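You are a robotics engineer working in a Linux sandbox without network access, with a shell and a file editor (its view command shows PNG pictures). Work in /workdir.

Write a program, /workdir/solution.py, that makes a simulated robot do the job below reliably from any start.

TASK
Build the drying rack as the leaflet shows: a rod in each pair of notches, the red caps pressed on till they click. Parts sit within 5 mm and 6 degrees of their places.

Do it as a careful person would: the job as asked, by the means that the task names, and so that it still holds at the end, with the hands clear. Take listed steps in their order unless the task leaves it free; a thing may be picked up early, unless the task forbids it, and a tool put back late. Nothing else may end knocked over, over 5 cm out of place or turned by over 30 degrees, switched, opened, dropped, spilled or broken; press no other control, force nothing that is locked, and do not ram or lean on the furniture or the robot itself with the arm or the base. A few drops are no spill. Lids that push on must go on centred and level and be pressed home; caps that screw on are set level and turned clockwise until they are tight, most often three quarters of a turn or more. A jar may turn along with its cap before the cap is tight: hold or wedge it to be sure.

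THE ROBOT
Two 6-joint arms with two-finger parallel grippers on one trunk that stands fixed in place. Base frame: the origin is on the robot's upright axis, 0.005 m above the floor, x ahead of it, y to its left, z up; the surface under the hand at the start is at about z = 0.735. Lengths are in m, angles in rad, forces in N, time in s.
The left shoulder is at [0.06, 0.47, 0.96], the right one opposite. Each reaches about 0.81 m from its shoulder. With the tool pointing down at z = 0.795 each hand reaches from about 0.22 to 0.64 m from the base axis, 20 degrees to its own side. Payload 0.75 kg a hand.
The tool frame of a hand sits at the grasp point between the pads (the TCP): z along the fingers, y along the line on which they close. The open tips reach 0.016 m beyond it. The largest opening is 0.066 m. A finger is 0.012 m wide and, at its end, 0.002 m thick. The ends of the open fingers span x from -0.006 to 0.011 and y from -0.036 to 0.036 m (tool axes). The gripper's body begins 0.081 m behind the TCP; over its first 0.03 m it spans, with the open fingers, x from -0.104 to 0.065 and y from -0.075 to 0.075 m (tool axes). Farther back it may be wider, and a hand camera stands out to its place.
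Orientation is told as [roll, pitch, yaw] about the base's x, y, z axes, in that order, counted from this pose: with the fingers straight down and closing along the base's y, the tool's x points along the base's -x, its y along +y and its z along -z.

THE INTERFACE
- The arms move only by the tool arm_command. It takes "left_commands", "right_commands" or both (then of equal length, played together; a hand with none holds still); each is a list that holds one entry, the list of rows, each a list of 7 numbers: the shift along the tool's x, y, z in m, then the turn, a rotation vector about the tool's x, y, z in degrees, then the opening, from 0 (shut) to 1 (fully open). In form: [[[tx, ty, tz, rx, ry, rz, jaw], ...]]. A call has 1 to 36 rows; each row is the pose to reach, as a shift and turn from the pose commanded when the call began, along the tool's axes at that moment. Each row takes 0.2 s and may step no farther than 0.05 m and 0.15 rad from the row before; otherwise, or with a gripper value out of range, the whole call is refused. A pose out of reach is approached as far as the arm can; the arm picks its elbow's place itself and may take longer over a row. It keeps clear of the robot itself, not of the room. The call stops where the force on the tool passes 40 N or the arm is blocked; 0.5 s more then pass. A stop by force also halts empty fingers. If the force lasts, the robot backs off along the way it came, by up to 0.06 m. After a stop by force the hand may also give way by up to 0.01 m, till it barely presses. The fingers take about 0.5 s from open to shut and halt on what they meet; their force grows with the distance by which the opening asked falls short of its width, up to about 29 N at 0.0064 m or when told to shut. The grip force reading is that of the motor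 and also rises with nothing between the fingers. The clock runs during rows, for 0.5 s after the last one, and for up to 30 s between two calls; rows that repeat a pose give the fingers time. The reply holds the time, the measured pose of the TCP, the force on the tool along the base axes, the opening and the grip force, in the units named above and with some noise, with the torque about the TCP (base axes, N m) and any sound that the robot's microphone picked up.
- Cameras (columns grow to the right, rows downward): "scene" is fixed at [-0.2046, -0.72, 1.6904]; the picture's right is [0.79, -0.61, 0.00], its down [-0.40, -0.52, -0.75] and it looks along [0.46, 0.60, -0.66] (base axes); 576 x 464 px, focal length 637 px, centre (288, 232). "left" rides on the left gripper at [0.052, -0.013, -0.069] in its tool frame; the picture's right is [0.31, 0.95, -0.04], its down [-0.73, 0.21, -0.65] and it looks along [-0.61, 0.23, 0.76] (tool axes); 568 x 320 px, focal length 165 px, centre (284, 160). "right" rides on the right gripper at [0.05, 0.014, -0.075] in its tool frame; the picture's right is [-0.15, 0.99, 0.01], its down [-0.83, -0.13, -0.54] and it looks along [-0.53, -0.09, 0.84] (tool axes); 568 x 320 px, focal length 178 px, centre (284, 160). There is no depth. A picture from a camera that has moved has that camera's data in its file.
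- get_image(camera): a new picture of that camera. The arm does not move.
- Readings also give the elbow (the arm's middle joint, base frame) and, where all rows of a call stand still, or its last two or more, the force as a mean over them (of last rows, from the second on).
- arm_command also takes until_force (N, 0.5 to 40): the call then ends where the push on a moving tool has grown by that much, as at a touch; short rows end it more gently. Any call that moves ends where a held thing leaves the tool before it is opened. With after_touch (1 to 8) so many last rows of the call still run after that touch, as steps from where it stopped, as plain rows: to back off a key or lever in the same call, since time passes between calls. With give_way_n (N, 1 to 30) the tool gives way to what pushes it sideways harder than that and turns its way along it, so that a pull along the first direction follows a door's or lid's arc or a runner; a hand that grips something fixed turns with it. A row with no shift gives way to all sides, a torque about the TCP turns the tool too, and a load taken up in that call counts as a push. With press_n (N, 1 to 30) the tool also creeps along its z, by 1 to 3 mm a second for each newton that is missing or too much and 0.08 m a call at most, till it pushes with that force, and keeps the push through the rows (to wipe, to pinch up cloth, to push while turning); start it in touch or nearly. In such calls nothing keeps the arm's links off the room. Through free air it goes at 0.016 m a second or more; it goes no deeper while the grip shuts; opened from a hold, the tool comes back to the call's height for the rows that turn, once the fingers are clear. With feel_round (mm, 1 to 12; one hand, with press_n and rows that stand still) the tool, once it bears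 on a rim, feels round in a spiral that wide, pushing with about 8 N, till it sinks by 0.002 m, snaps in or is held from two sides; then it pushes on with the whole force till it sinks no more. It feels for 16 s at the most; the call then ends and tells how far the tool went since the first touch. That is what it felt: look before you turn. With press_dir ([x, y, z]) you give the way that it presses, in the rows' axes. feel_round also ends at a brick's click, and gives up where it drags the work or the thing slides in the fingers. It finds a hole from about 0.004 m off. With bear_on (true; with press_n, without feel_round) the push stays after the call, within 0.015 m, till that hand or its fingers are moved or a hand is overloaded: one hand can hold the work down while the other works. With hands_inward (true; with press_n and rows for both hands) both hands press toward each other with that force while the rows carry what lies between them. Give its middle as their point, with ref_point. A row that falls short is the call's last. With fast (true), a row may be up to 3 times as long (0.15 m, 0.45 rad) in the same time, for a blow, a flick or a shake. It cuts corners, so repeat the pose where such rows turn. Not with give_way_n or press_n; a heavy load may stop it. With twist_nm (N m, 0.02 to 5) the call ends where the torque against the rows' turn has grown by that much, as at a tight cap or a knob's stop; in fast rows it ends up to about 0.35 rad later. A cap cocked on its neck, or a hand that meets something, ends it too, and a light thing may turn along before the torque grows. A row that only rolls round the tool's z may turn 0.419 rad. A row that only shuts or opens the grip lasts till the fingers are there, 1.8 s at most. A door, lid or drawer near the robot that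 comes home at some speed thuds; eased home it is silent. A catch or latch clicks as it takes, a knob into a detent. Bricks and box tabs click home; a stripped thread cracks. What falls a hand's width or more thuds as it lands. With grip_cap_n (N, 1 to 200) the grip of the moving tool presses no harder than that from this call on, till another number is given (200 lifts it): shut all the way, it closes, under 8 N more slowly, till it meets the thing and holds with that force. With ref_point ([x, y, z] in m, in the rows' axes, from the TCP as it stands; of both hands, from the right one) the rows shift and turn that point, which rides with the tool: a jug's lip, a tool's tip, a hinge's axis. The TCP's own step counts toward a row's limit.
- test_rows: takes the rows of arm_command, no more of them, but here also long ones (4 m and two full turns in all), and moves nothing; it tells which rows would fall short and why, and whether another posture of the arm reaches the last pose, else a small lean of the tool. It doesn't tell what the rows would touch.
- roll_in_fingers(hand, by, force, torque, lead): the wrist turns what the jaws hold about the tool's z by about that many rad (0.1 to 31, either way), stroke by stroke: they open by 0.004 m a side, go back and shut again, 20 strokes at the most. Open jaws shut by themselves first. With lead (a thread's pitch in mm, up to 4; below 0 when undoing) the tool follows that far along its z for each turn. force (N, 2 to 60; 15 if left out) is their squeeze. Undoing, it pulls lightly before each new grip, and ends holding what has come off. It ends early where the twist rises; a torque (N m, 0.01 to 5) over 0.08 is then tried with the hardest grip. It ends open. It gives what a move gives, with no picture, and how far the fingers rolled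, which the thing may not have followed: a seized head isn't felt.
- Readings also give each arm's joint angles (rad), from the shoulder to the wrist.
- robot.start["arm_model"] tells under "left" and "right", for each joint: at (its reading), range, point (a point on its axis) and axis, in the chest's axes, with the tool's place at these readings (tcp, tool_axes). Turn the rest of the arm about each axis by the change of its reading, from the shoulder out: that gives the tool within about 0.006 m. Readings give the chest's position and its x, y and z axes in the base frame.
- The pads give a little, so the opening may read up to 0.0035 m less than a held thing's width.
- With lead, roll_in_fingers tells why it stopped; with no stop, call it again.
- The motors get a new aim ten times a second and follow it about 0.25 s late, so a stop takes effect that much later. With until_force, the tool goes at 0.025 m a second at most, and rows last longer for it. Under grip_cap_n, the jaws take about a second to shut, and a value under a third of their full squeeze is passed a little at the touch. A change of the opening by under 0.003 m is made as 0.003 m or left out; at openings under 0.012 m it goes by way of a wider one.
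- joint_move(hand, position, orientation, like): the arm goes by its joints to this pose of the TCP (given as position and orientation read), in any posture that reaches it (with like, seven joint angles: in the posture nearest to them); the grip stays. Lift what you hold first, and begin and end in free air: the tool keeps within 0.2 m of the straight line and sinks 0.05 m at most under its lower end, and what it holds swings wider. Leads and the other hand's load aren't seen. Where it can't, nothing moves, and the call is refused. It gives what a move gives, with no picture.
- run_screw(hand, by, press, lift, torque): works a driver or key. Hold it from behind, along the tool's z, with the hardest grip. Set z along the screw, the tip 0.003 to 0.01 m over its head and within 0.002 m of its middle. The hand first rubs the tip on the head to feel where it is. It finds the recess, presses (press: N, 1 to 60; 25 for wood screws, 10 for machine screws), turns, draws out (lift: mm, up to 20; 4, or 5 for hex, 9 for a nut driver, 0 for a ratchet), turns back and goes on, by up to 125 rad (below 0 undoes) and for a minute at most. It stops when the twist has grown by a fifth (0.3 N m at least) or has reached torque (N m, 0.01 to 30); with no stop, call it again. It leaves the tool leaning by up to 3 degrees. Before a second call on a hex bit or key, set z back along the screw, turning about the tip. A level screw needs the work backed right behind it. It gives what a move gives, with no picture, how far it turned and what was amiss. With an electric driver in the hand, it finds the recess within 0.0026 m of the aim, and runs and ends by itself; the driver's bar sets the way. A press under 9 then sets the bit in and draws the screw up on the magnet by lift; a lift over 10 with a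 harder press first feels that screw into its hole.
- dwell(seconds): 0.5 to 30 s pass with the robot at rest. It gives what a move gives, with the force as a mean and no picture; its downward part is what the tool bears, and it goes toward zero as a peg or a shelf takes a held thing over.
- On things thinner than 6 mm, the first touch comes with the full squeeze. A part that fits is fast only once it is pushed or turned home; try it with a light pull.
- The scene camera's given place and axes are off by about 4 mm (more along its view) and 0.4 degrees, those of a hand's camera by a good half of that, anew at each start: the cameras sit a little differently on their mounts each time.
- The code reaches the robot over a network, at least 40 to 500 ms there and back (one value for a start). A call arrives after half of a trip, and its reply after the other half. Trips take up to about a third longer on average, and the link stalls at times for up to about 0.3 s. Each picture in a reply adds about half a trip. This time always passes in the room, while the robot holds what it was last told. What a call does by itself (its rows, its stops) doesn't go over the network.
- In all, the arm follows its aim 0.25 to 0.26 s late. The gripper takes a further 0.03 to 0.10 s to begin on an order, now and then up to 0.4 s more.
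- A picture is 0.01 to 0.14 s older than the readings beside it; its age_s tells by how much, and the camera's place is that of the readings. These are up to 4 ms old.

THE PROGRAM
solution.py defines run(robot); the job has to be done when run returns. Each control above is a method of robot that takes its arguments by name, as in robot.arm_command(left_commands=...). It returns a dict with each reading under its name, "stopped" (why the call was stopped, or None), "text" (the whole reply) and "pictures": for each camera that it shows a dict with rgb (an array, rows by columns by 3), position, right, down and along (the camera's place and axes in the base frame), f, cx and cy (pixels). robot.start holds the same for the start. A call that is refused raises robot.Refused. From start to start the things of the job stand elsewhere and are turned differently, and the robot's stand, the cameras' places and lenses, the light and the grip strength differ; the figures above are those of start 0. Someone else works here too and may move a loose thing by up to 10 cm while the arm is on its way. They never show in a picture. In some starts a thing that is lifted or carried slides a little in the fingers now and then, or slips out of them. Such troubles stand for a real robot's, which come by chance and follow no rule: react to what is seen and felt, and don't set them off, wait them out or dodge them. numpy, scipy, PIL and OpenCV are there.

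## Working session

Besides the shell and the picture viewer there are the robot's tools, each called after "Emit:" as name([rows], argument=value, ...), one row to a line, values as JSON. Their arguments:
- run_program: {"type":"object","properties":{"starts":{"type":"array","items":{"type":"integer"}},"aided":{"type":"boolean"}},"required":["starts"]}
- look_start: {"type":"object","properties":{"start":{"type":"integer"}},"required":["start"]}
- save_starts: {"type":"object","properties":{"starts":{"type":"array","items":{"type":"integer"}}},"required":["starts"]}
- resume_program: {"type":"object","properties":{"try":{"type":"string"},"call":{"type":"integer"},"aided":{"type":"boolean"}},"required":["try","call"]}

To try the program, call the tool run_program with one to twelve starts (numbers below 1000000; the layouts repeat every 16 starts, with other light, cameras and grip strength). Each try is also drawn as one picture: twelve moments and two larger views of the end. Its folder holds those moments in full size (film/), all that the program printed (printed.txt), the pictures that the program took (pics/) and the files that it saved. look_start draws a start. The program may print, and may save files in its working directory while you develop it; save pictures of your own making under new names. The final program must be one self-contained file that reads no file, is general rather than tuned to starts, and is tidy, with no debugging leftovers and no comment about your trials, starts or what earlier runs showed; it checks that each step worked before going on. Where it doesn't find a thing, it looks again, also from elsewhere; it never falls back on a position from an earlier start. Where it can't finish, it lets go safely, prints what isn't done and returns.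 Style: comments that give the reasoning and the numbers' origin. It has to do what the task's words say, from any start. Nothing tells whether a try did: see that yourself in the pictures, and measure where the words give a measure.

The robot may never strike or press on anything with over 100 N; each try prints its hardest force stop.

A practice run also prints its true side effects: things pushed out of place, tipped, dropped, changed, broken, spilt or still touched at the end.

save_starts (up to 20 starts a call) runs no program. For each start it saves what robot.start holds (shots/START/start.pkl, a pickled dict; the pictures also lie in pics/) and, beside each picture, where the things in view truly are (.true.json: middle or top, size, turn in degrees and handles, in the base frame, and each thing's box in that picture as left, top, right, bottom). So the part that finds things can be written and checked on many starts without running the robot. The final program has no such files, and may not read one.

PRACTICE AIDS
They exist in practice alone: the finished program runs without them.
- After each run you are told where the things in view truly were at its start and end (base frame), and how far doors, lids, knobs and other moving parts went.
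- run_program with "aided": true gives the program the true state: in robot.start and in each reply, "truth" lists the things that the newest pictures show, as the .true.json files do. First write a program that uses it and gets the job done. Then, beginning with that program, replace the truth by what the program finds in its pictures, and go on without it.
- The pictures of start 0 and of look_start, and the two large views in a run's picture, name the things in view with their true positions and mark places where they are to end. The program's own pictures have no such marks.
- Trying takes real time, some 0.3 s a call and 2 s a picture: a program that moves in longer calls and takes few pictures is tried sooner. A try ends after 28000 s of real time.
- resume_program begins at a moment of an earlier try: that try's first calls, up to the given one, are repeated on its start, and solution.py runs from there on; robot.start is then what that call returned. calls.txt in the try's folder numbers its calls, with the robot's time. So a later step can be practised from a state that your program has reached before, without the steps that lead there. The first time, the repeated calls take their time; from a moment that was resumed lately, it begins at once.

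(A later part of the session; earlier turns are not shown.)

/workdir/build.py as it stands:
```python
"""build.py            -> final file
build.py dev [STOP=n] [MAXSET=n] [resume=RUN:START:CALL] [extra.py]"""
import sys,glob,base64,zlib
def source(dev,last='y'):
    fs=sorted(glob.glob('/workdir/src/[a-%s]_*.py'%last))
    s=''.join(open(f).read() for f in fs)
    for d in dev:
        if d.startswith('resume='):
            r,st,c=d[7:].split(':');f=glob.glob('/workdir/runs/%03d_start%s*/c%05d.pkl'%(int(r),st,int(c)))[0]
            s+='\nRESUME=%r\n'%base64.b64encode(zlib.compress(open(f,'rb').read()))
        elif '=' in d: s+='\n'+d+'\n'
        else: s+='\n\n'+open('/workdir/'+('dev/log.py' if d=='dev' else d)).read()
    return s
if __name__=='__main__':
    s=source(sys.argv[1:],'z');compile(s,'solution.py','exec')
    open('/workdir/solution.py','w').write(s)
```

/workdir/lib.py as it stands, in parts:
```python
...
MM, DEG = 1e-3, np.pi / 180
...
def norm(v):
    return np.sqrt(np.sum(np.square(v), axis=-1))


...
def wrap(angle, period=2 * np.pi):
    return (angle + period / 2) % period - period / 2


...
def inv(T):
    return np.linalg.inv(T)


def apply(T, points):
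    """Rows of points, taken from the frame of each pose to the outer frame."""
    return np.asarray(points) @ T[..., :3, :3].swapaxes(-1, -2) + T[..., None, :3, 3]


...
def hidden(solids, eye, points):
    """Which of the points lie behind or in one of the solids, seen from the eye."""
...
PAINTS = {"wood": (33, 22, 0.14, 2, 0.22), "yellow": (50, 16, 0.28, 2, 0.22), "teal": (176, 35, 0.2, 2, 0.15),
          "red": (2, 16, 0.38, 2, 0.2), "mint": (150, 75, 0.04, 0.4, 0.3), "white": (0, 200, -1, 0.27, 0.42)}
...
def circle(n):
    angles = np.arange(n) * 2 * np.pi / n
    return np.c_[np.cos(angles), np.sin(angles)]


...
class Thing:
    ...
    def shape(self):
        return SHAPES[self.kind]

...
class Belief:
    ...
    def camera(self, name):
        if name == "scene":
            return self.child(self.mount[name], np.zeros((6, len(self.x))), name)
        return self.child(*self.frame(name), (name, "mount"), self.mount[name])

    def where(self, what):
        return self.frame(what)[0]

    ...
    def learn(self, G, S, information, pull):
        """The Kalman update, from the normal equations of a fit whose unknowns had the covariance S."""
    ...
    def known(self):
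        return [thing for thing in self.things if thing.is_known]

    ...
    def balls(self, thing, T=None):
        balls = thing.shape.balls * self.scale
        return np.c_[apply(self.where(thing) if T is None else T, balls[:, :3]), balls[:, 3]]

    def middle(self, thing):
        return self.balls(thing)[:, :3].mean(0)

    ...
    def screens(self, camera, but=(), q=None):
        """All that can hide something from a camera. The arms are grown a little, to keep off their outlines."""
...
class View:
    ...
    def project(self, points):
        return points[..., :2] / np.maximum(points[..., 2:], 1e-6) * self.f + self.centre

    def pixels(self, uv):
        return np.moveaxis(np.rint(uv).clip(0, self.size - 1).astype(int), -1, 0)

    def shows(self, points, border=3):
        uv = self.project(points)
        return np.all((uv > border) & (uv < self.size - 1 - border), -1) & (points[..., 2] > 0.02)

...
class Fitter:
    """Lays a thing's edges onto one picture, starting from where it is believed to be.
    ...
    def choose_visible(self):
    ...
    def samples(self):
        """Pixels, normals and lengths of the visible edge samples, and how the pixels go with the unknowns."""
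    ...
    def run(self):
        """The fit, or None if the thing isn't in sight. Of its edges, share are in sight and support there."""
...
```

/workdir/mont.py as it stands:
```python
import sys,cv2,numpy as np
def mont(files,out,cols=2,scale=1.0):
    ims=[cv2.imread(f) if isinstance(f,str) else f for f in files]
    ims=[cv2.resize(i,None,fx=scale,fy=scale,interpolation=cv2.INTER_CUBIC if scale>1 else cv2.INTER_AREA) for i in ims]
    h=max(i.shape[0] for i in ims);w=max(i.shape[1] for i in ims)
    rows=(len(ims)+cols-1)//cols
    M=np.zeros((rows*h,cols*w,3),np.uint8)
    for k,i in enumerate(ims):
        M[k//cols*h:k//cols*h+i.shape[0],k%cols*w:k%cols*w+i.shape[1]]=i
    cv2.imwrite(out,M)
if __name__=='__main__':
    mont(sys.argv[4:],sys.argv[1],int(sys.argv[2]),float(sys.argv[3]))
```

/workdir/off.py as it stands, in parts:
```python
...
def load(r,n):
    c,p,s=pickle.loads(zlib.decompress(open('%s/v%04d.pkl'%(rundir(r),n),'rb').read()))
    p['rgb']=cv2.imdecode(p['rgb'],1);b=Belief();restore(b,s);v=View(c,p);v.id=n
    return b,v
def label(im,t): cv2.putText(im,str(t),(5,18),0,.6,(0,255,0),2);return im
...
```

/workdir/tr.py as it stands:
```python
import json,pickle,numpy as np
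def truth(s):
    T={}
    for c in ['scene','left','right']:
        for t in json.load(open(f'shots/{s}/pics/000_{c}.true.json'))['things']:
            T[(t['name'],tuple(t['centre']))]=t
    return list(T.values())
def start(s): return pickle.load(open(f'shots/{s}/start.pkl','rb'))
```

Emit:
run_program(starts=[3,12,32])

```text
start 3: the program ran to its end; ended at 2281 s after 1276 calls; force stops 1, the hardest at 40 N; side effects: none; picture: runs/013_start3/film.png
truly, at the start (base frame, m): drying rack base middle [0.481, -0.098, 0.772], turned -97.0 degrees; wooden rack post middle [0.631, -0.426, 0.769], turned 174.0 degrees; wooden rack post middle [0.591, -0.422, 0.769], turned 174.0 degrees; wooden rack post middle [0.551, -0.417, 0.769], turned 174.0 degrees; wooden rack post middle [0.511, -0.413, 0.769], turned 174.0 degrees; teal notched rail middle [0.467, -0.405, 0.765], turned 174.0 degrees; teal notched rail middle [0.424, -0.4, 0.765], turned -6.0 degrees; wooden drying rod middle [0.536, 0.343, 0.768], turned 86.0 degrees; wooden drying rod middle [0.534, 0.309, 0.768], turned -94.0 degrees; wooden drying rod middle [0.532, 0.275, 0.768], turned -94.0 degrees; wooden drying rod middle [0.529, 0.241, 0.768], turned -94.0 degrees; yellow notched rail middle [0.337, -0.403, 0.765], turned 178.0 degrees; yellow notched rail middle [0.38, -0.404, 0.765], turned -4.0 degrees; wooden drying rod middle [0.527, 0.208, 0.768], turned -94.0 degrees; wooden drying rod middle [0.525, 0.174, 0.768], turned -94.0 degrees; wooden drying rod middle [0.522, 0.14, 0.768], turned -94.0 degrees
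truly, at the end (base frame, m): drying rack base middle [0.481, -0.098, 0.772], turned -97.0 degrees; wooden rack post middle [0.412, 0.044, 0.87], turned 95.0 degrees; wooden rack post middle [0.551, -0.24, 0.87], turned -37.0 degrees; wooden rack post middle [0.584, 0.023, 0.87], turned 53.0 degrees; wooden rack post middle [0.379, -0.218, 0.87], turned -55.0 degrees; teal notched rail middle [0.465, -0.229, 0.873], turned -97.0 degrees; teal notched rail middle [0.498, 0.033, 0.873], turned -97.0 degrees; wooden drying rod middle [0.538, -0.105, 0.882], turned -7.0 degrees; wooden drying rod middle [0.5, -0.1, 0.882], turned 173.0 degrees; wooden drying rod middle [0.462, -0.097, 0.882], turned 173.0 degrees; wooden drying rod middle [0.424, -0.092, 0.882], turned 173.0 degrees; yellow notched rail middle [0.498, 0.033, 0.958], turned 83.0 degrees; yellow notched rail middle [0.465, -0.229, 0.958], turned -97.0 degrees; wooden drying rod middle [0.527, 0.208, 0.768], turned -94.0 degrees; wooden drying rod middle [0.525, 0.174, 0.768], turned -94.0 degrees; wooden drying rod middle [0.522, 0.14, 0.768], turned -94.0 degrees
Trying again: a post had to be searched for
Trying again: the rod isn't home
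Trying again: the cap isn't home
Trying again: the left arm stopped: stopped in row 1 (left hand): the force on the tool passed its limit at 40 N (the readings are from after the stop); the commanded pose is now the measured one
Trying again: the cap isn't home
Trying again: the cap isn't home
done 15
calls 1276 t 2279.8 wall 2762 cpu 281 pics 384

start 12: the program ran to its end; ended at 1486 s after 965 calls; force stops 0; side effects: none; picture: runs/013_start12/film.png
truly, at the start (base frame, m): drying rack base middle [0.524, 0.003, 0.765], turned -98.0 degrees; wooden rack post middle [0.649, -0.287, 0.762], turned 177.0 degrees; wooden rack post middle [0.611, -0.285, 0.762], turned 177.0 degrees; wooden rack post middle [0.574, -0.283, 0.762], turned 177.0 degrees; wooden rack post middle [0.536, -0.281, 0.762], turned 177.0 degrees; teal notched rail middle [0.494, -0.276, 0.758], turned 177.0 degrees; teal notched rail middle [0.453, -0.274, 0.758], turned 0.0 degrees; wooden drying rod middle [0.56, 0.441, 0.761], turned 86.0 degrees; wooden drying rod middle [0.558, 0.409, 0.761], turned -94.0 degrees; wooden drying rod middle [0.556, 0.377, 0.761], turned -94.0 degrees; wooden drying rod middle [0.553, 0.346, 0.761], turned -94.0 degrees; yellow notched rail middle [0.371, -0.269, 0.758], turned -5.0 degrees; yellow notched rail middle [0.412, -0.272, 0.758], turned 177.0 degrees; wooden drying rod middle [0.551, 0.314, 0.761], turned -94.0 degrees; wooden drying rod middle [0.549, 0.282, 0.761], turned -94.0 degrees; wooden drying rod middle [0.546, 0.25, 0.761], turned -94.0 degrees
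truly, at the end (base frame, m): drying rack base middle [0.524, 0.003, 0.765], turned -98.0 degrees; wooden rack post middle [0.426, -0.108, 0.857], turned -35.0 degrees; wooden rack post middle [0.461, 0.138, 0.857], turned 55.0 degrees; wooden rack post middle [0.587, -0.131, 0.857], turned 63.0 degrees; wooden rack post middle [0.623, 0.115, 0.857], turned 144.0 degrees; teal notched rail middle [0.506, -0.12, 0.86], turned -98.0 degrees; teal notched rail middle [0.541, 0.126, 0.86], turned 82.0 degrees; wooden drying rod middle [0.577, -0.004, 0.869], turned 172.0 degrees; wooden drying rod middle [0.541, 0.0, 0.869], turned -8.0 degrees; wooden drying rod middle [0.506, 0.005, 0.869], turned 172.0 degrees; wooden drying rod middle [0.47, 0.01, 0.869], turned 172.0 degrees; yellow notched rail middle [0.542, 0.126, 0.94], turned 82.0 degrees; yellow notched rail middle [0.506, -0.119, 0.94], turned 82.0 degrees; wooden drying rod middle [0.551, 0.314, 0.761], turned -94.0 degrees; wooden drying rod middle [0.549, 0.282, 0.761], turned -94.0 degrees; wooden drying rod middle [0.546, 0.25, 0.761], turned -94.0 degrees
Trying again: the teal rail isn't where it was seen
Trying again: a teal rail had to be searched for
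Trying again: the right arm stopped: stopped in row 4 (right hand): the held thing left the tool; the commanded pose is now the measured one
Trying again: the rod isn't home
Trying again: the rod isn't home
Trying again: the cap isn't home
done 12
calls 965 t 1485.6 wall 1723 cpu 171 pics 265

start 32: the program ran to its end; ended at 1868 s after 930 calls; force stops 0; side effects: rack cap is still touched; picture: runs/013_start32/film.png
truly, at the start (base frame, m): drying rack base middle [0.42, 0.141, 0.756], turned -74.0 degrees; wooden rack post middle [0.628, -0.138, 0.754], turned -168.0 degrees; wooden rack post middle [0.593, -0.145, 0.754], turned -168.0 degrees; wooden rack post middle [0.558, -0.152, 0.754], turned -168.0 degrees; wooden rack post middle [0.523, -0.159, 0.754], turned -168.0 degrees; teal notched rail middle [0.483, -0.164, 0.75], turned -168.0 degrees; teal notched rail middle [0.406, -0.186, 0.75], turned -169.0 degrees; wooden drying rod middle [0.306, 0.532, 0.753], turned 105.0 degrees; wooden drying rod middle [0.314, 0.503, 0.753], turned -75.0 degrees; wooden drying rod middle [0.321, 0.474, 0.753], turned -75.0 degrees; wooden drying rod middle [0.329, 0.445, 0.753], turned -75.0 degrees; yellow notched rail middle [0.37, -0.188, 0.75], turned -168.0 degrees; yellow notched rail middle [0.445, -0.172, 0.75], turned -168.0 degrees; wooden drying rod middle [0.337, 0.416, 0.753], turned -75.0 degrees; wooden drying rod middle [0.345, 0.387, 0.753], turned -75.0 degrees; wooden drying rod middle [0.352, 0.358, 0.753], turned -75.0 degrees
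truly, at the end (base frame, m): drying rack base middle [0.42, 0.141, 0.756], turned -74.0 degrees; wooden rack post middle [0.313, 0.232, 0.843], turned 46.0 degrees; wooden rack post middle [0.378, 0.006, 0.843], turned 82.0 degrees; wooden rack post middle [0.461, 0.275, 0.843], turned 176.0 degrees; wooden rack post middle [0.526, 0.05, 0.843], turned 66.0 degrees; teal notched rail middle [0.387, 0.253, 0.846], turned 106.0 degrees; teal notched rail middle [0.453, 0.028, 0.846], turned 106.0 degrees; wooden drying rod middle [0.436, 0.148, 0.854], turned 16.0 degrees; wooden drying rod middle [0.469, 0.156, 0.854], turned -164.0 degrees; wooden drying rod middle [0.404, 0.135, 0.854], turned 16.0 degrees; wooden drying rod middle [0.372, 0.128, 0.854], turned -164.0 degrees; yellow notched rail middle [0.453, 0.028, 0.921], turned 106.0 degrees; yellow notched rail middle [0.387, 0.253, 0.921], turned 106.0 degrees; wooden drying rod middle [0.337, 0.415, 0.753], turned -75.0 degrees; wooden drying rod middle [0.345, 0.386, 0.753], turned -75.0 degrees; wooden drying rod middle [0.352, 0.357, 0.753], turned -75.0 degrees
Trying again: the cap isn't home
Trying again: the cap isn't where it should be
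Trying again: a post had to be searched for
Trying again: a post had to be searched for
Trying again: a post had to be searched for
Trying again: no way to bring the post to its place
done 5
calls 930 t 1867.3 wall 2337 cpu 338 pics 298
```

```bash
cd /workdir && awk '/SEAT .* cap/{f=1} f' runs/013_start3/log.txt | awk '/FIT/{n++} n>=2' | head -75 | cut -c1-175 | sed 's/^\[ *\([0-9]*\) *[0-9]*\]/\1/'
```

```text
866  FIT right cap5
867    travel r fit [58.2 2.1 102.1] q [0.8 0.8 0.7 -0.4 0.7 0.4] off 2.5
868   see v258 scene  base0 0.73/663(0.2,0.1) cap5 0.65/30(1.6,0.0)
869   see v259 right  post19 0.75/101(1.1,0.3) cap5 0.79/118(1.3,0.2)
870    travel l vantage [57.3 12.7 102.0] q [-0.4 0.5 1.4 -1.4 0.8 -1.7] off 0.9
871   see v260 left  base0 0.54/516(1.1,0.1) post19 0.46/140(1.7,0.1) cap5 0.77/67(0.5,0.1)
871   measured cap5 h [43.8] aside 2.9 turn 0.2 sd [0.7 0.6 0.5] at[ 0  0 13] z[-0.2  0.8 -0.6] x[ 0.1 -0.5 -0.8]
872     step r z249.1 off [0.8 -1.9 1.5 -0.1 -0.1 -0.0]  F [4.3 5.6 0.1] o22.1
873     step r z249.2 off [1.0 -1.5 1.4 -0.1 -0.1 -0.2]  F [4.5 5.9 0.8] o22.1
874     step r z248.5 off [0.4 -0.5 2.1 0.2 -0.2 -0.1]  F [0.4 0.2 -1.9] o22.1
875     step r z249.3 off [0.2 -0.3 1.3 0.1 -0.2 -0.1]  F [0.3 -0.7 -1.2] o22.1
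876   see v261 left  base0 0.53/511(0.2,0.0) post19 0.50/116(0.2,0.0) cap5 0.73/61(0.2,0.2)
877   see v262 right  post19 0.71/106(0.5,0.0) cap5 0.75/113(0.2,0.3)
877   measured cap5 h [15.3] aside 0.7 turn 0.9 sd [0.5 0.4 0.4] at[ 0  0 13] z[-0.2  0.8 -0.5] x[ 0.1 -0.5 -0.8]
878     step r z252.5 off [-1.6 0.3 -1.7 -0.1 0.5 0.1]  F [4.9 5.2 0.3] o22.1
879     step r z251.7 off [0.2 -0.3 -0.9 -0.1 0.1 0.1]  F [1.9 2.2 -0.6] o22.1
880     step r z249.4 off [0.0 -0.6 -1.6 -0.3 0.3 0.2] push 0.0 F [0.9 2.5 0.4] o22.1
881     step r z249.2 off [-0.1 -0.6 -2.8 -0.2 0.3 0.2] push 0.0 F [2.6 1.9 0.5] o22.1
882     step r z246.5 off [0.5 -0.3 -0.2 -0.1 0.2 0.1] push 1.5 F [-1.5 -2.7 -0.9] o22.1
883     step r z242.4 off [-0.2 -0.4 1.1 -0.1 0.0 0.2] push 0.9 F [-0.2 -0.6 0.8] o22.1
884     step r z242.7 off [-0.7 -0.4 -3.4 -0.2 0.2 0.4] push 0.9 F [2.1 2.4 0.4] o22.1
885     step r z239.6 off [0.6 -0.8 0.2 -0.0 -0.2 -0.1] push 3.0 F [1.2 2.0 0.6] o22.1
886     step r z245.0 off [-0.4 -0.5 -5.4 -0.1 0.1 0.2] push 0.0 F [-2.3 -3.0 -0.4] o22.1
887   see v263 left  base0 0.55/497(0.1,0.0) post19 0.51/103(0.2,0.1) cap5 0.77/62(0.2,0.3)
888   see v264 right  post19 0.75/80(0.2,0.0) cap5 0.71/104(0.1,0.3)
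888   measured cap5 h [11.6] aside 1.9 turn 0.7 sd [0.6 0.4 0.6] at[ 0  0 13] z[-0.2  0.8 -0.5] x[ 0.1 -0.5 -0.8]
889     step r z257.6 off [-1.6 -0.9 -6.8 -0.2 0.4 0.1] push 0.0 F [-1.4 -1.3 -2.0] o22.1
890     step r z251.7 off [-1.7 -1.6 -1.0 0.1 0.1 0.0]  F [4.3 6.1 -0.1] o22.1
891     step r z253.5 off [-0.5 -1.2 -2.8 -0.6 0.2 0.1]  F [3.8 4.7 0.2] o22.1
892     step r z252.5 off [-0.4 -0.8 -1.8 -0.0 0.1 -0.3]  F [1.8 3.0 0.5] o22.1
893     step r z250.9 off [-0.3 0.2 -0.2 0.1 -0.1 -0.2]  F [3.2 4.5 -1.1] o22.1
894   see v265 left  base0 0.55/515(0.1,0.0) post19 0.46/123(0.2,0.0) cap5 0.79/60(0.4,0.1)
895   see v266 right  post19 0.70/109(0.3,0.0) cap5 0.80/104(0.3,0.1)
895   measured cap5 h [16.9] aside 0.6 turn 0.2 sd [0.5 0.4 0.4] at[ 0  0 13] z[-0.2  0.8 -0.5] x[ 0.1 -0.5 -0.8]
896     step r z247.3 off [-0.6 0.8 0.6 0.0 -0.1 0.0] push 0.0 F [3.1 3.4 0.5] o22.1
897     step r z245.0 off [-1.3 1.0 -0.7 -0.2 0.0 0.2] push 0.0 F [-0.1 -0.2 0.2] o22.1
898     step r z243.6 off [-0.9 0.2 -1.6 -0.3 0.1 -0.1] push 0.0 F [2.4 2.9 0.6] o22.1
899     step r z236.4 off [0.6 1.9 4.2 0.5 -0.2 0.1] push 1.5 F [0.8 0.2 0.5] o22.1
900     step r z237.0 off [0.1 0.1 -0.6 0.0 -0.2 0.0] push 0.0 F [-1.2 -1.6 -0.8] o22.1
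901   see v267 left  base0 0.57/491(0.1,0.0) post19 0.74/97(0.4,0.1) cap5 0.74/56(0.3,0.2)
902   see v268 right  post19 0.63/95(0.4,0.3) cap5 0.73/73(0.1,0.2)
902   measured cap5 h [3.0] aside 0.7 turn 1.1 sd [0.5 0.4 0.6] at[ 0  0 13] z[-0.2  0.8 -0.5] x[ 0.1 -0.5 -0.8]
903     step r z241.4 off [-0.8 -0.7 -4.2 -0.2 0.3 0.0] push 0.0 F [-2.0 -3.1 -1.0] o22.1
905     step r z255.1 off [0.8 -0.7 -0.3 -0.1 0.1 -0.2] push 0.0 F [4.2 4.6 -0.1] o36.0
906     step r z272.5 off [-0.9 0.7 -0.3 -0.1 0.1 -0.2] push 0.0 F [3.8 4.1 0.3] o36.0
907   see v269 left  base0 0.54/513(0.2,0.0) post19 0.84/90(0.1,0.0) cap5 0.61/118(5.8,0.8)
908   see v270 right  post19 0.91/61(1.4,0.1) cap5 0.75/132(2.3,0.3)
909   see v271 scene  base0 0.73/606(0.1,0.0) cap5 0.71/92(0.2,0.0)
909   measured cap5 h [0.2] aside 1.1 turn 0.9 sd [0.4 0.4 0.6] 
909  PRESS left at[-1  1 30] z[ 0.5 -0.5 -0.7] x[-0.5  0.5 -0.7]
910    travel r stand_aside [55.3 -47.1 98.7] q [-0.0 0.5 1.1 0.0 1.6 0.7] off 2.2
912    travel l press [58.2 2.7 103.9] q [-0.7 0.7 0.8 -0.1 0.8 0.1] off 2.9
913   see v272 left  cap5 0.65/254(0.9,0.2)
915     step l z260.6 off [-0.0 -1.6 -2.7 0.4 0.0 -0.1]  F [0.8 -1.7 0.9] o0.0
916     step l z256.9 off [-0.5 -1.2 1.0 -0.1 -0.1 -0.1]  F [-4.3 2.6 -0.4] o0.0
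917   see v273 left  post19 0.83/48(1.1,0.1) cap5 0.66/191(0.5,0.4)
917   measured cap5 h [0.1] aside 0.5 turn 1.3 sd [0.4 0.4 0.6] 
918     step l z256.9 off [0.1 -0.2 -2.7 -0.2 -0.0 -0.1] push 0.0 F [-1.1 1.4 -0.1] o0.0
919     step l z255.0 off [-0.3 0.2 -0.6 0.1 0.2 -0.1] push 1.0 F [1.8 -1.3 0.8] o0.0
920     step l z253.6 off [-0.2 -0.1 -1.1 0.1 0.1 -0.1] push 2.0 F [1.1 -0.3 0.0] o0.0
921     step l z253.4 off [0.3 0.9 -2.3 0.1 0.2 0.3] push 4.0 F [0.4 -0.8 5.0] o0.0
922     step l z253.2 off [-0.6 0.3 -2.3 0.1 0.2 -0.2] push 8.0 F [0.6 0.1 8.7] o0.0
923 TEXT arm_command left joints allow a turn about the tool's z of: [2.793, -3.142] | heard: snap
923     step l z251.8 off [0.5 1.4 -1.0 0.3 0.1 0.3] push 13.0 F [-0.1 -0.4 16.5] o0.0
924     step l z251.6 off [-0.1 1.3 -2.3 0.3 0.4 0.2] push 18.0 F [1.8 -1.1 20.4] o0.0
925     step l z251.6 off [0.0 1.3 -2.5 0.2 0.5 0.1] push 23.0 F [-1.8 0.7 23.6] o0.0
926     step l z251.5 off [0.3 1.4 -2.4 0.2 0.3 0.2] push 27.0 F [-2.7 1.3 29.0] o0.0
927     step l z251.4 off [0.5 1.3 -2.4 0.2 0.3 0.1] push 30.0 F [-0.1 -0.2 33.1] o0.0
928     step l z251.4 off [0.4 1.4 -2.5 0.3 0.3 0.1] push 32.0 F [0.4 -0.4 36.4] o0.0
929     step l z252.4 off [2.9 1.6 -1.0 -0.0 -0.0 0.2] push 0.0 F [-1.7 1.5 1.9] o0.0
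930     step l z284.6 off [0.7 -1.0 2.7 -0.3 0.1 0.1] push 0.0 F [-3.8 3.0 -1.5] o0.0
932   see v274 left  cap5 0.65/227(1.3,0.1)
933    travel l vantage [60.9 5.7 101.5] q [-0.4 0.9 0.8 -1.4 1.1 0.8] off 2.7
934   see v275 left  post19 0.97/85(0.4,0.2) cap5 0.55/217(0.3,0.4)
934   measured cap5 h [-1.1] aside 0.4 turn 1.3 sd [0.4 0.6 0.8] 
```

```bash
cd /workdir && cat > lg <<'EOF'
#!/bin/bash
# lg RUN START from to [pattern to drop]
awk -v a=$3 -v b=$4 '{c=substr($0,2,4)+0} c>=a&&c<=b' $(printf 'runs/%03d_start%s/log.txt' $1 $2) | grep -vE "${5:-XXXX}" | sed 's/^\[ *\([0-9]*\) *[0-9]*\] */\1 /; s/ at\[.*x\[[^]]*\]$//; s/-0\.0\b/0/g; s/\b0\.0\b/0/g; s/\b0\././g; s/\(left\|right\) joints allow[^|]*|\?//' | cut -c1-170
EOF
chmod +x lg; for s in 3 12 32; do echo == $s; ./lg 13 $s 0 9999 | grep -E "SEAT|SETBACK|SEEK|FORGET|TEXT|PRESS" | sed 's/ base .*//' | cut -c1-110 | awk '/SEAT/{printf "%s %s%s; ",$1,$4,$3;next}{print}'; done
```

```text
== 3
45 SEEK cap False missing 1
70 SEEK post False missing 1
70 post1; 115 post3; 166 post0; 210 post2; 256 SEEK post True missing 1
256 SETBACK in fill a post had to be searched for
272 post2; 318 teal4; 403 teal5; 456 rod9; 500 rod8; 540 rod7; 578 rod6; 619 SETBACK in fill the rod isn't home
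627 rod6; 692 yellow10; 770 yellow11; 824 cap13; 909 PRESS left
923 TEXT arm_command  heard: snap
934 cap15; 986 PRESS right
1003 SETBACK in fill the cap isn't home
1007 cap15; 1060 PRESS right
1079 cap12; 1111 PRESS left
1123 TEXT arm_command  heard: snap
1127 TEXT arm_command  stops so far: 1, the hardest at 40 N | stopped in row 1 (left hand): the force on the t
1127 SETBACK in step the left arm stopped: stopped in row 1 (left hand): the force on the tool passed its limi
1132 cap12; 1133 PRESS left
1157 cap14; 1198 PRESS right
1217 SETBACK in fill the cap isn't home
1219 cap14; 1257 PRESS right
1274 SETBACK in fill the cap isn't home
1276 cap14; == 12
66 post1; 123 post3; 172 post0; 222 post2; 267 teal4; 339 teal5; 343 SETBACK in take the teal rail isn't where it was seen
347 FORGET teal2
347 SEEK teal rail False missing 1
347 teal5; 351 SEEK teal rail True missing 0
351 SETBACK in fill a teal rail had to be searched for
353 teal5; 366 TEXT arm_command  stopped in row 4 (right hand): the held thing left the tool; the commanded pose is now t
366 SETBACK in step the right arm stopped: stopped in row 4 (right hand): the held thing left the tool; the co
366 FORGET teal2
373 teal5; 428 rod9; 488 rod8; 533 rod7; 579 rod6; 626 SETBACK in fill the rod isn't home
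632 rod6; 685 SETBACK in fill the rod isn't home
692 rod6; 736 yellow10; 810 yellow11; 858 cap13; 941 PRESS left
958 SETBACK in fill the cap isn't home
965 cap13; == 32
49 SEEK cap False missing 1
64 post0; 111 post2; 177 post1; 219 post3; 261 teal4; 314 teal5; 385 rod6; 435 rod7; 484 rod8; 530 rod9; 573 yellow10; 622 yellow11; 690 cap12; 728 PRESS left
749 SETBACK in fill the cap isn't home
762 cap12; 785 SETBACK in measure the cap isn't where it should be
794 FORGET post19
805 SEEK post False missing 1
805 post2; 837 SEEK post True missing 1
837 SETBACK in fill a post had to be searched for
851 SEEK post False missing 1
851 post2; 881 SEEK post True missing 1
881 SETBACK in fill a post had to be searched for
894 SEEK post False missing 1
894 post2; 918 SEEK post True missing 0
918 SETBACK in fill a post had to be searched for
924 post2; 924 SETBACK in fill no way to bring the post to its place
930 post2; 
```

```bash
cd /workdir && ./lg 13 3 968 1003; echo; ./lg 13 3 1062 1079 "see|travel"; echo; ./lg 13 12 925 958 "see|travel"
```

```text
968 travel l vantage [38.9 -13.8 102.4] q [-1.3 .9 .8 1.4 1.0 1.3] off 4.7
969 see v287 left  base0 .71/468(.3,.1) post18 .47/91(.2,.1) cap7 .60/29(.1,.1)
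969 measured cap7 h [16.8] aside .9 turn .2 sd [.7 .5 .9]
970 step r z253.2 off [-.4 -.4 0 -.2 0 0]  F [2.9 2.5 -.4] o21.8
971 step r z247.4 off [1.1 .2 2.8 .5 -.2 0] push 0 F [3.9 2.4 1.4] o21.8
972 step r z244.3 off [1.0 -1.5 .2 -.1 -.1 0] push 0 F [4.1 .7 .7] o21.8
973 step r z243.0 off [1.3 -1.4 -1.7 0 -.1 0] push 0 F [2.6 .9 .8] o21.8
974 step r z243.2 off [.1 .1 -.3 0 -.1 0] push 0 F [-2.7 -1.0 -1.5] o21.8
975 see v288 left  base0 .71/459(.2,0) post18 .59/66(.4,.1) cap7 .25/26(.1,0)
976 see v289 right  base0 .95/231(.4,.1) cap7 .65/142(.3,.5)
976 measured cap7 h [7.3] aside 2.1 turn .7 sd [1.1 .9 1.1]
977 step r z243.3 off [-.1 -.1 .1 0 0 0] push 0 F [-2.9 -1.9 -1.1] o21.8
979 step r z266.0 off [-.8 -2.6 .3 0 -.1 -.2] push 0 F [-.2 -.4 -.9] o36.0
980 step r z294.8 off [.8 -1.6 2.3 .2 -.2 .1] push 0 F [.1 -.5 -1.6] o36.0
981 see v290 left  base0 .71/459(.2,0) post18 .56/66(.2,.1) cap7 .57/73(5.5,.1)
982 see v291 right  base0 .91/199(.4,.1) cap7 .66/203(1.8,.4)
983 see v292 scene  base0 .76/641(0,0) post18 .77/37(.1,0)
984 travel r vantage [57.6 -29.3 98.1] q [.1 .9 .7 .8 1.8 1.3] off 3.1
986 see v293 right  base0 .90/808(1.6,.2) post18 .66/70(1.7,.2) cap7 .83/305(1.3,.5)
986 measured cap7 h [1.4] aside .2 turn .2 sd [.6 .7 .8] 
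986 PRESS right
987 travel l stand_aside [49.4 70.8 98.3] q [.5 .5 1.1 0 1.5 1.3] off 3.1
988 travel r press [55.7 -23.8 104.0] q [.4 .5 .9 0 1.5 -.1] off 3.1
989 see v294 right  base0 .90/286(.4,.1) cap7 .69/246(.2,.1)
991 step r z259.8 off [-1.4 -.3 .2 .1 -.1 0]  F [4.1 2.5 1.0] o0.0
992 see v295 right  base0 .84/299(.3,.1) cap7 .71/237(.1,.1)
993 travel r vantage [57.1 -30.2 97.2] q [0 .5 1.8 1.7 1.1 -.7] off 5.9
995 see v296 right  base0 .84/353(.3,.1) post18 .80/248(.7,.2) cap7 .70/242(.3,.1)
995 measured cap7 h [1.5] aside .2 turn .1 sd [.3 .4 .8] 
996 step r z227.0 off [-1.1 -1.0 .8 -.1 -.2 0] push 0 F [-3.5 -1.1 -1.3] o66.0
997 step r z227.9 off [.5 -.2 -.9 .1 -.2 .1] push 0 F [-2.0 -1.2 -1.0] o66.0
998 step r z260.5 off [-2.5 -1.5 2.4 .1 -.1 0] push 0 F [.3 -.7 -1.8] o66.0
999 see v297 right  base0 .88/297(.6,.1) cap7 .69/283(.5,.5)
1000 travel r vantage [60.6 -27.4 100.1] q [0 .9 .7 1.2 1.7 -1.1] off 1.7
1001 see v298 right  base0 .86/90(.5,.1) cap7 .80/202(.4,.1)
1002 travel r vantage [56.6 -29.3 95.3] q [0 1.0 1.0 1.5 1.8 .1] off 3.6
1003 see v299 right  base0 .76/691(1.0,.1) post18 .86/111(.7,.1) cap7 .74/172(.3,.1)
1003 measured cap7 h [1.6] aside .6 turn .5 sd [.3 .5 .8] 
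1003 SETBACK in fill the cap isn't home
1003 STOCK

1065 step r z261.2 off [-2.8 -2.8 -1.0 .2 -.1 -.1]  F [3.9 2.5 1.1] o0.0
1066 step r z264.6 off [-1.1 -2.3 -4.4 -.3 .6 -.1]  F [5.5 2.1 .6] o0.0
1067 step r z258.3 off [.5 -1.3 1.9 0 .1 -.1]  F [3.2 1.4 .9] o0.0
1068 step r z262.7 off [.1 -.7 -2.5 .1 .1 .1]  F [-3.4 -1.2 -2.0] o0.0
1072 measured cap7 h [.6] aside .2 turn .1 sd [.3 .4 .7] 
1073 step r z226.8 off [-15.9 36.8 -10.4 .6 1.2 3.4] push 0 F [-4.7 -11.4 8.4] o64.3
1074 step r z226.9 off [-1.9 5.8 -.1 .3 0 .3] push 0 F [-2.8 -4.0 .3] o65.3
1075 step r z259.8 off [1.4 -2.8 2.1 .2 -.1 -.5] push 0 F [-3.9 -1.5 -2.8] o65.6
1079 measured cap7 h [.4] aside .8 turn .2 sd [.3 .5 .8] 
1079 SEAT 12 cap [41.5 4.4 95.9] base [484.2 -97.7 745.0] -96.9 scale 1.0599
1079 TAKE right cap6 at[ 0  0 12] z[-.  -.6 -.8] x[-.   .8 -.6] toolz [0 -.7 -.8]

925 step l z231.8 off [-.1 -.8 3.1 0 -.1 -.1]  F [2.2 -2.7 .5] o20.5
926 step l z232.9 off [.7 -.5 2.0 0 -.3 .1]  F [1.0 -2.3 -1.6] o20.5
927 step l z237.1 off [-.6 .2 -2.3 .2 .1 -.2]  F [-3.4 3.4 -.5] o20.5
928 step l z233.8 off [.2 -.1 1.1 -.2 -.2 0]  F [3.1 -3.4 -.2] o20.5
929 step l z228.4 off [.2 -.1 2.4 -.2 0 .2] push 0 F [1.3 -1.5 .1] o20.5
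930 step l z226.0 off [.2 .1 -.6 -.2 -.1 .1] push 0 F [-1.2 2.5 .6] o20.5
931 step l z224.0 off [-.2 .5 -1.0 .2 0 0] push 0 F [-.1 -.9 1.2] o20.5
932 step l z223.5 off [.2 .4 .5 0 -.2 .1] push 0 F [1.3 -1.1 .7] o20.5
934 measured cap5 h [5.9] aside .3 turn .5 sd [1.2 .6 .7]
935 step l z220.0 off [1.4 1.2 3.9 .3 -.6 .2] push 0 F [3.4 -1.7 -.7] o20.5
937 step l z227.2 off [2.6 2.3 4.9 .2 -.6 .5] push 0 F [3.2 -3.5 -.3] o34.7
938 step l z244.7 off [2.1 1.0 5.1 .4 -.8 .1] push 0 F [4.1 -3.9 -.3] o34.7
941 measured cap5 h [1.9] aside .3 turn 1.0 sd [.6 .4 .7] 
941 PRESS left
946 step l z239.2 off [.6 3.0 6.5 .9 -.6 .5]  F [4.4 -2.2 7.0] o0.0
947 step l z242.2 off [1.9 .7 3.5 .2 -.6 0]  F [5.1 -3.1 .3] o0.0
948 step l z243.8 off [.7 -.1 1.9 .1 0 0]  F [1.4 -1.5 .6] o0.0
952 measured cap5 h [1.5] aside .3 turn .7 sd [.3 .3 .5] 
953 step l z217.1 off [2.8 1.3 2.1 .5 -.9 .2] push 0 F [-3.7 2.7 -.7] o65.7
954 step l z210.1 off [2.2 1.4 7.0 .4 -.6 0] push 0 F [3.9 -2.6 .3] o65.7
955 step l z238.4 off [3.2 1.4 6.7 .5 -.7 .2] push 0 F [-3.4 1.9 .1] o65.7
958 measured cap5 h [1.6] aside 1.1 turn .7 sd [.3 .6 .4] 
958 SETBACK in fill the cap isn't home
958 STOCK
```

```bash
cd /workdir && cat > zv.py <<'EOF'
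"""zv.py RUN:START thing radius_mm cols ids... : crops round a thing (suffix r raw, f after fit)"""
from off import *
ims=[];run=sys.argv[1];ti=int(sys.argv[2])
for a in sys.argv[5:]:
    if ':' in a: run=a;continue
    if a[0]=='t': ti=int(a[1:]);continue
    b,v=load(run,int(a.rstrip('fr')));t=b.things[ti]
    if a[-1]=='f':
        for u in b.known():
            f=Fitter(b,v,u).run()
            if f and f.support>.45: b.learn(*f.update)
    q=apply(inv(b.camera(v.camera)[0]),[b.middle(t)]);u=v.project(q)[0];r=float(sys.argv[3])*MM*v.f/q[0,2];N=1500//int(sys.argv[4]);z=N/2/r
    im=cv2.warpAffine(v.rgb[:,:,::-1].copy(),np.array([[z,0,N/2-z*u[0]],[0,z,N/2-z*u[1]]]),(N,N),flags=cv2.INTER_CUBIC)
    if a[-1]!='r':
        for w in b.known():
            f=Fitter(b,v,w)
            if f.choose_visible():
                for p in (f.samples()[0]-u)*z+N/2: cv2.circle(im,(int(round(p[0])),int(round(p[1]))),1,(255,0,0) if w is t else (255,0,255),-1)
    ims.append(label(im,a+v.camera[0]))
mont(ims,'tmp/a.png',int(sys.argv[4]))
EOF
./lg 13 3 980 1003 | grep see | cut -c1-20 | tr '\n' ' '; ./lg 13 32 722 785 | grep -E "see|meas" | cut -c1-60 | tr '\n' ';'
```

```text
981 see v290 left  b 982 see v291 right   983 see v292 scene   986 see v293 right   989 see v294 right   992 see v295 right   995 see v296 right   999 see v297 right   1001 see v298 right  1003 see v299 right  726 see v209 left  post20 .65/34(.2,0) cap6 .50/158(3.3,.7);727 see v210 right  post20 .87/50(.5,.1) cap6 .77/155(1.3,.6;728 see v211 scene  base0 .74/673(.1,0);728 measured cap6 h [2.1] aside .4 turn .4 sd [.4 .6 .7] ;731 see v212 left  base0 .83/88(1.3,.2) post20 .79/49(.9,.1);735 see v213 left  base0 .87/83(.1,.1) post20 .69/75(.1,.1) ;738 see v214 left  base0 .92/328(.4,.2) cap6 .49/208(.7,.5);738 measured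 cap6 h [2.1] aside .3 turn .8 sd [.4 .4 .7] ;747 see v215 left  base0 .75/107(.3,.1) post20 .78/61(.3,0) ;749 see v216 left  base0 .89/206(1.9,.3) post20 .93/78(1.5,.;749 measured cap6 h [1.9] aside .2 turn .1 sd [.4 .4 .8] ;751 see v217 scene  base0 .76/737(.1,0);751 see v217 scene  teal1 .16/201(.8,.1) teal2 .44/284(1.0,.;753 see v218 left  teal1 .58/464(.9,1.2);756 see v219 left  teal2 .63/623(1.8,2.4);758 see v220 left  post19 .63/357(.9,.4);762 see v221 right ;765 see v222 left  cap6 .49/139(1.4,.4);768 see v223 left  cap6 .49/151(.7,.1);778 see v224 scene  base0 .74/579(.3,0);779 see v225 left  post20 .47/138(1.4,2.1) cap6 .23/71(0,0);781 see v226 right  base0 .80/671(.3,.1) post20 .75/97(2.5,.;783 see v227 right  post20 .83/100(.9,.1);785 see v228 right  base0 .72/281(.5,.1) post20 .81/192(.7,.;785 SETBACK in measure the cap isn't where it should be;
```

```bash
cd /workdir && export OMP_NUM_THREADS=1; python zv.py 13:3 7 28 4 293f 295f 299f t5 275f 262f 261f 13:32 t6 209f 214f 223f 225 226 216f
```

```text
(no output)
```

View /workdir/tmp/a.png

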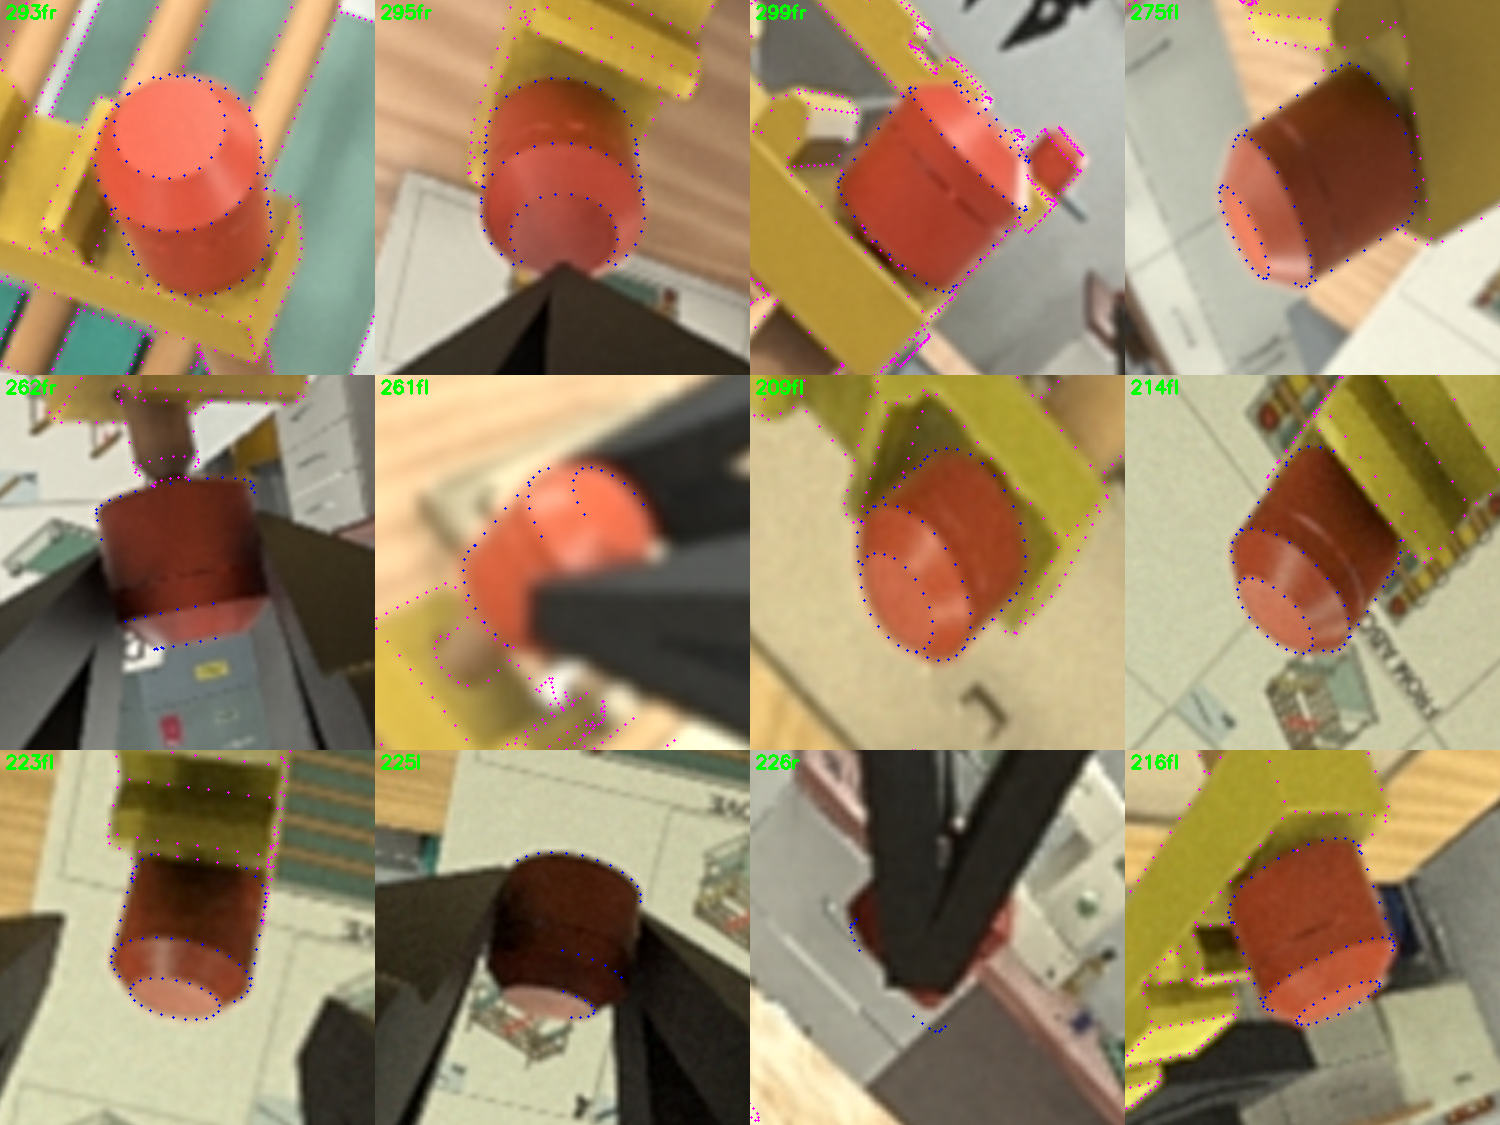

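```bash
cd /workdir && cat > t_hue.py <<'EOF'
from off import *
from collections import defaultdict
for d in sorted(glob.glob('runs/'+sys.argv[1])):
    S=defaultdict(list);fs=sorted(glob.glob(d+'/v*.pkl'))
    for f in fs[::max(1,len(fs)//60)]:
        b,v=load(d,int(f[-8:-4]));C=b.camera(v.camera)[0];hsv=cv2.cvtColor(cv2.GaussianBlur(v.rgb.astype(np.float32),(0,0),.6)/255,cv2.COLOR_RGB2HSV)
        for t in b.known():
            sets=[(t.shape.paint,b.balls(t)[:15:2,:3])] if t is not b.base else [('mint',apply(b.where(t),[[0,0,.017],[.05,.05,.017]])),('white',apply(b.where(t),[[.125,0,.016],[-.125,0,.016]]))]
            for n,p in sets:
                q=apply(inv(C),p);ok=v.shows(q)&((norm(q)<.35)|(v.camera=='scene'))
                if ok.any(): ok&=~hidden(b.screens(v.camera,[t]),C[:3,3],p);x,y=v.pixels(v.project(q[ok]));S[v.camera,n]+=list(hsv[y,x])
    for c in('scene','left','right'):
        o=d[5:]+' '+c[0]
        for n in PAINTS:
            a=np.array(S[c,n])
            o+=' |%s %3d %.2f %.2f'%(n[0],np.median(wrap(a[:,0]-PAINTS[n][0],360))+PAINTS[n][0],np.median(a[:,1]),np.percentile(a[:,2],10)) if len(a) else ' |'+' '*15
        print(o)
EOF
export OMP_NUM_THREADS=1; python t_hue.py '013*' > tmp/r.txt & python t_hue.py '008*'; wait; cat tmp/r.txt; ./lg 13 3 594 619
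```

```text
008_start32 s |                |                |                |                |m 124 0.17 0.68 |w  66 0.11 0.84
008_start32 l |                |                |                |                |m 130 0.18 0.58 |w  73 0.12 0.80
008_start32 r |                |y  50 0.65 0.43 |t 172 0.43 0.27 |r   9 0.72 0.60 |m 140 0.19 0.65 |w  83 0.07 0.67
008_start33 s |                |                |                |                |m 157 0.12 0.70 |w -23 0.03 0.94
008_start33 l |                |                |                |                |m 129 0.09 0.71 |w  29 0.06 0.91
008_start33 r |                |y  47 0.69 0.61 |t 156 0.37 0.38 |r   2 0.47 1.00 |m 145 0.15 0.97 |w  60 0.00 0.93
008_start34 s |                |                |                |                |m 113 0.12 0.71 |w  43 0.12 0.99
008_start34 l |                |                |                |                |m 146 0.16 0.72 |w  59 0.07 0.84
008_start34 r |                |y  53 0.60 0.37 |t 167 0.40 0.22 |r   0 0.48 0.88 |m 164 0.23 0.73 |w 177 0.08 0.97
008_start37 s |                |                |                |                |m 192 0.26 0.82 |w -158 0.10 0.98
008_start37 l |                |                |                |                |m 189 0.18 0.95 |w -59 0.00 0.99
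008_start37 r |                |y  54 0.49 0.50 |t 165 0.42 0.25 |r  10 0.59 0.89 |m 159 0.27 0.78 |w 148 0.02 0.95
008_start40 s |                |                |                |                |m 103 0.25 0.59 |w 100 0.25 0.60
008_start40 l |                |                |                |                |m 176 0.19 0.60 |w  20 0.19 0.61
008_start40 r |                |y  39 0.65 0.46 |t 167 0.42 0.25 |r  -1 0.59 0.52 |m 173 0.20 0.55 |w 171 0.20 0.52
008_start42 s |                |                |                |                |m 159 0.12 0.88 |w   2 0.00 1.00
008_start42 l |                |                |                |                |m 185 0.19 0.82 |w -82 0.01 0.89
008_start42 r |                |y  38 0.53 0.55 |t 162 0.29 0.34 |r   0 0.55 0.80 |m 168 0.09 0.76 |w  41 0.02 0.98
013_start12 s |w  39 0.48 0.49 |y  51 0.63 0.53 |t 177 0.45 0.35 |r   0 0.53 0.56 |m 148 0.23 0.58 |w  94 0.06 0.87
013_start12 l |w  38 0.46 0.34 |y  49 0.67 0.46 |t 170 0.41 0.27 |r   1 0.57 0.23 |m 149 0.22 0.54 |w 132 0.04 0.95
013_start12 r |w  40 0.47 0.52 |y  50 0.71 0.51 |t 176 0.43 0.28 |r   3 0.54 0.57 |m 147 0.20 0.69 |w  67 0.00 0.99
013_start3 s |w  29 0.47 0.59 |y  43 0.59 0.67 |t 164 0.42 0.39 |r   8 0.67 0.89 |m 138 0.17 0.53 |w  50 0.07 0.93
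013_start3 l |w  34 0.42 0.59 |y  46 0.63 0.62 |t 167 0.34 0.36 |r  17 0.76 0.31 |m 156 0.18 0.63 |w  86 0.00 0.87
013_start3 r |w  30 0.46 0.53 |y  43 0.70 0.33 |t 164 0.45 0.23 |r   9 0.65 0.34 |m 151 0.20 0.55 |w  85 0.05 0.77
013_start32 s |w  34 0.51 0.56 |y  49 0.64 0.66 |t 164 0.43 0.28 |r  10 0.69 0.55 |m 126 0.19 0.51 |w  65 0.11 0.62
013_start32 l |w  37 0.53 0.43 |y  51 0.71 0.43 |t 169 0.40 0.23 |r  17 0.76 0.28 |m 130 0.19 0.50 |w  74 0.13 0.69
013_start32 r |w  34 0.50 0.49 |y  49 0.68 0.40 |t 170 0.43 0.27 |r   9 0.67 0.38 |m 139 0.20 0.53 |w  87 0.08 0.86
594 see v182 right  base0 .86/328(1.8,.3) teal1 .45/324(.9,.3) teal2 .69/971(1.0,.5) rod12 .70/402(.8,.2)
595 travel r vantage [47.5 -13.9 99.0] q [.5 .4 1.3 .7 1.2 -2.4] off 1.5
596 see v183 right  base0 .90/546(1.2,.3) teal1 .63/573(1.2,.3) teal2 .74/486(.9,.4) rod12 .68/301(.9,.2)
596 measured rod12 h [40.4 41.3] aside 1.4 turn .2 sd [.4 .5 .5 .3 .4 .5]
597 step l z147.5 off [1.3 -.1 2.7 -.7 -.1 .2]  F [-.2 2.6 0] o11.2
598 step l z149.2 off [.2 .4 1.0 .1 .1 .1]  F [-.2 1.4 -2.5] o11.2
599 see v184 left  base0 .78/455(.2,.1) rod12 .80/105(.2,.3)
600 see v185 right  base0 .90/553(.3,.1) teal1 .61/541(.3,.2) teal2 .65/313(.2,.1) rod12 .57/481(1.2,.3)
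600 measured rod12 h [11.7 12.1] aside .9 turn .2 sd [.4 .5 .5 .4 .4 .5]
601 step l z152.8 off [.1 .8 -2.6 0 .1 .1]  F [-1.0 3.3 .8] o11.2
602 step l z150.2 off [.5 -.7 0 .1 .1 0]  F [.6 -1.1 .4] o11.2
603 step l z147.5 off [.5 -.8 -.3 -.1 0 0] push 0 F [-3.0 4.7 -.3] o11.2
604 step l z145.5 off [.5 -1.0 -1.0 0 0 0] push 0 F [-1.6 4.5 .9] o11.2
605 step l z143.2 off [.5 -.8 -.7 -.1 -.1 -.1] push 0 F [-1.6 4.6 .1] o11.2
606 step l z142.3 off [.5 -.7 -2.1 .1 0 -.1] push 0 F [-.9 2.8 .8] o11.2
607 step l z138.3 off [.6 -1.2 1.0 0 -.2 -.2] push 1.5 F [-1.1 3.3 1.3] o11.2
608 step l z137.4 off [.3 -.7 -2.2 0 -.1 -.1] push 1.5 F [-2.2 5.4 2.1] o11.2
609 step l z137.6 off [.1 .1 -3.2 .1 .3 0] push 3.0 F [-1.8 2.7 4.8] o11.2
610 step l z137.6 off [-.1 .1 0 .1 0 0] push 0 F [.5 -2.1 -.6] o11.2
611 see v186 left  base0 .78/443(.3,0) rod12 .78/105(.5,.6)
612 see v187 right  base0 .91/556(.3,0) teal1 .61/552(.4,.3) teal2 .76/427(.4,.2) rod12 .66/520(.5,.5)
612 measured rod12 h [.1 .4] aside .5 turn .1 sd [.5 .7 .6 .5 .4 .6]
613 step l z137.6 off [.1 .1 -.4 -.1 -.1 .1] push 0 F [-.2 -.8 -.5] o11.2
615 step l z142.5 off [0 .1 1.1 -.2 .2 .1] push 0 F [1.2 -6.2 -1.3] o26.2
616 step l z150.7 off [0 .9 1.0 -.4 .2 .3] push 0 F [1.1 -4.6 -1.4] o26.2
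617 see v188 left  base0 .61/407(.8,.1) rod12 .61/336(6.1,.5)
618 see v189 right  base0 .91/556(.1,0) teal1 .62/537(.2,.2) teal2 .73/373(.1,.1) rod12 .59/586(3.2,.6)
619 see v190 scene  base0 .77/758(.3,0) teal1 .50/355(.5,.2) teal2 .44/192(.3,0) rod12 .58/377(2.1,.1)
619 measured rod12 h [3.3 2.7] aside 1.7 turn .2 sd [.4 .5 .5 .4 .3 .6] 
619 SETBACK in fill the rod isn't home
619 STOCK
```

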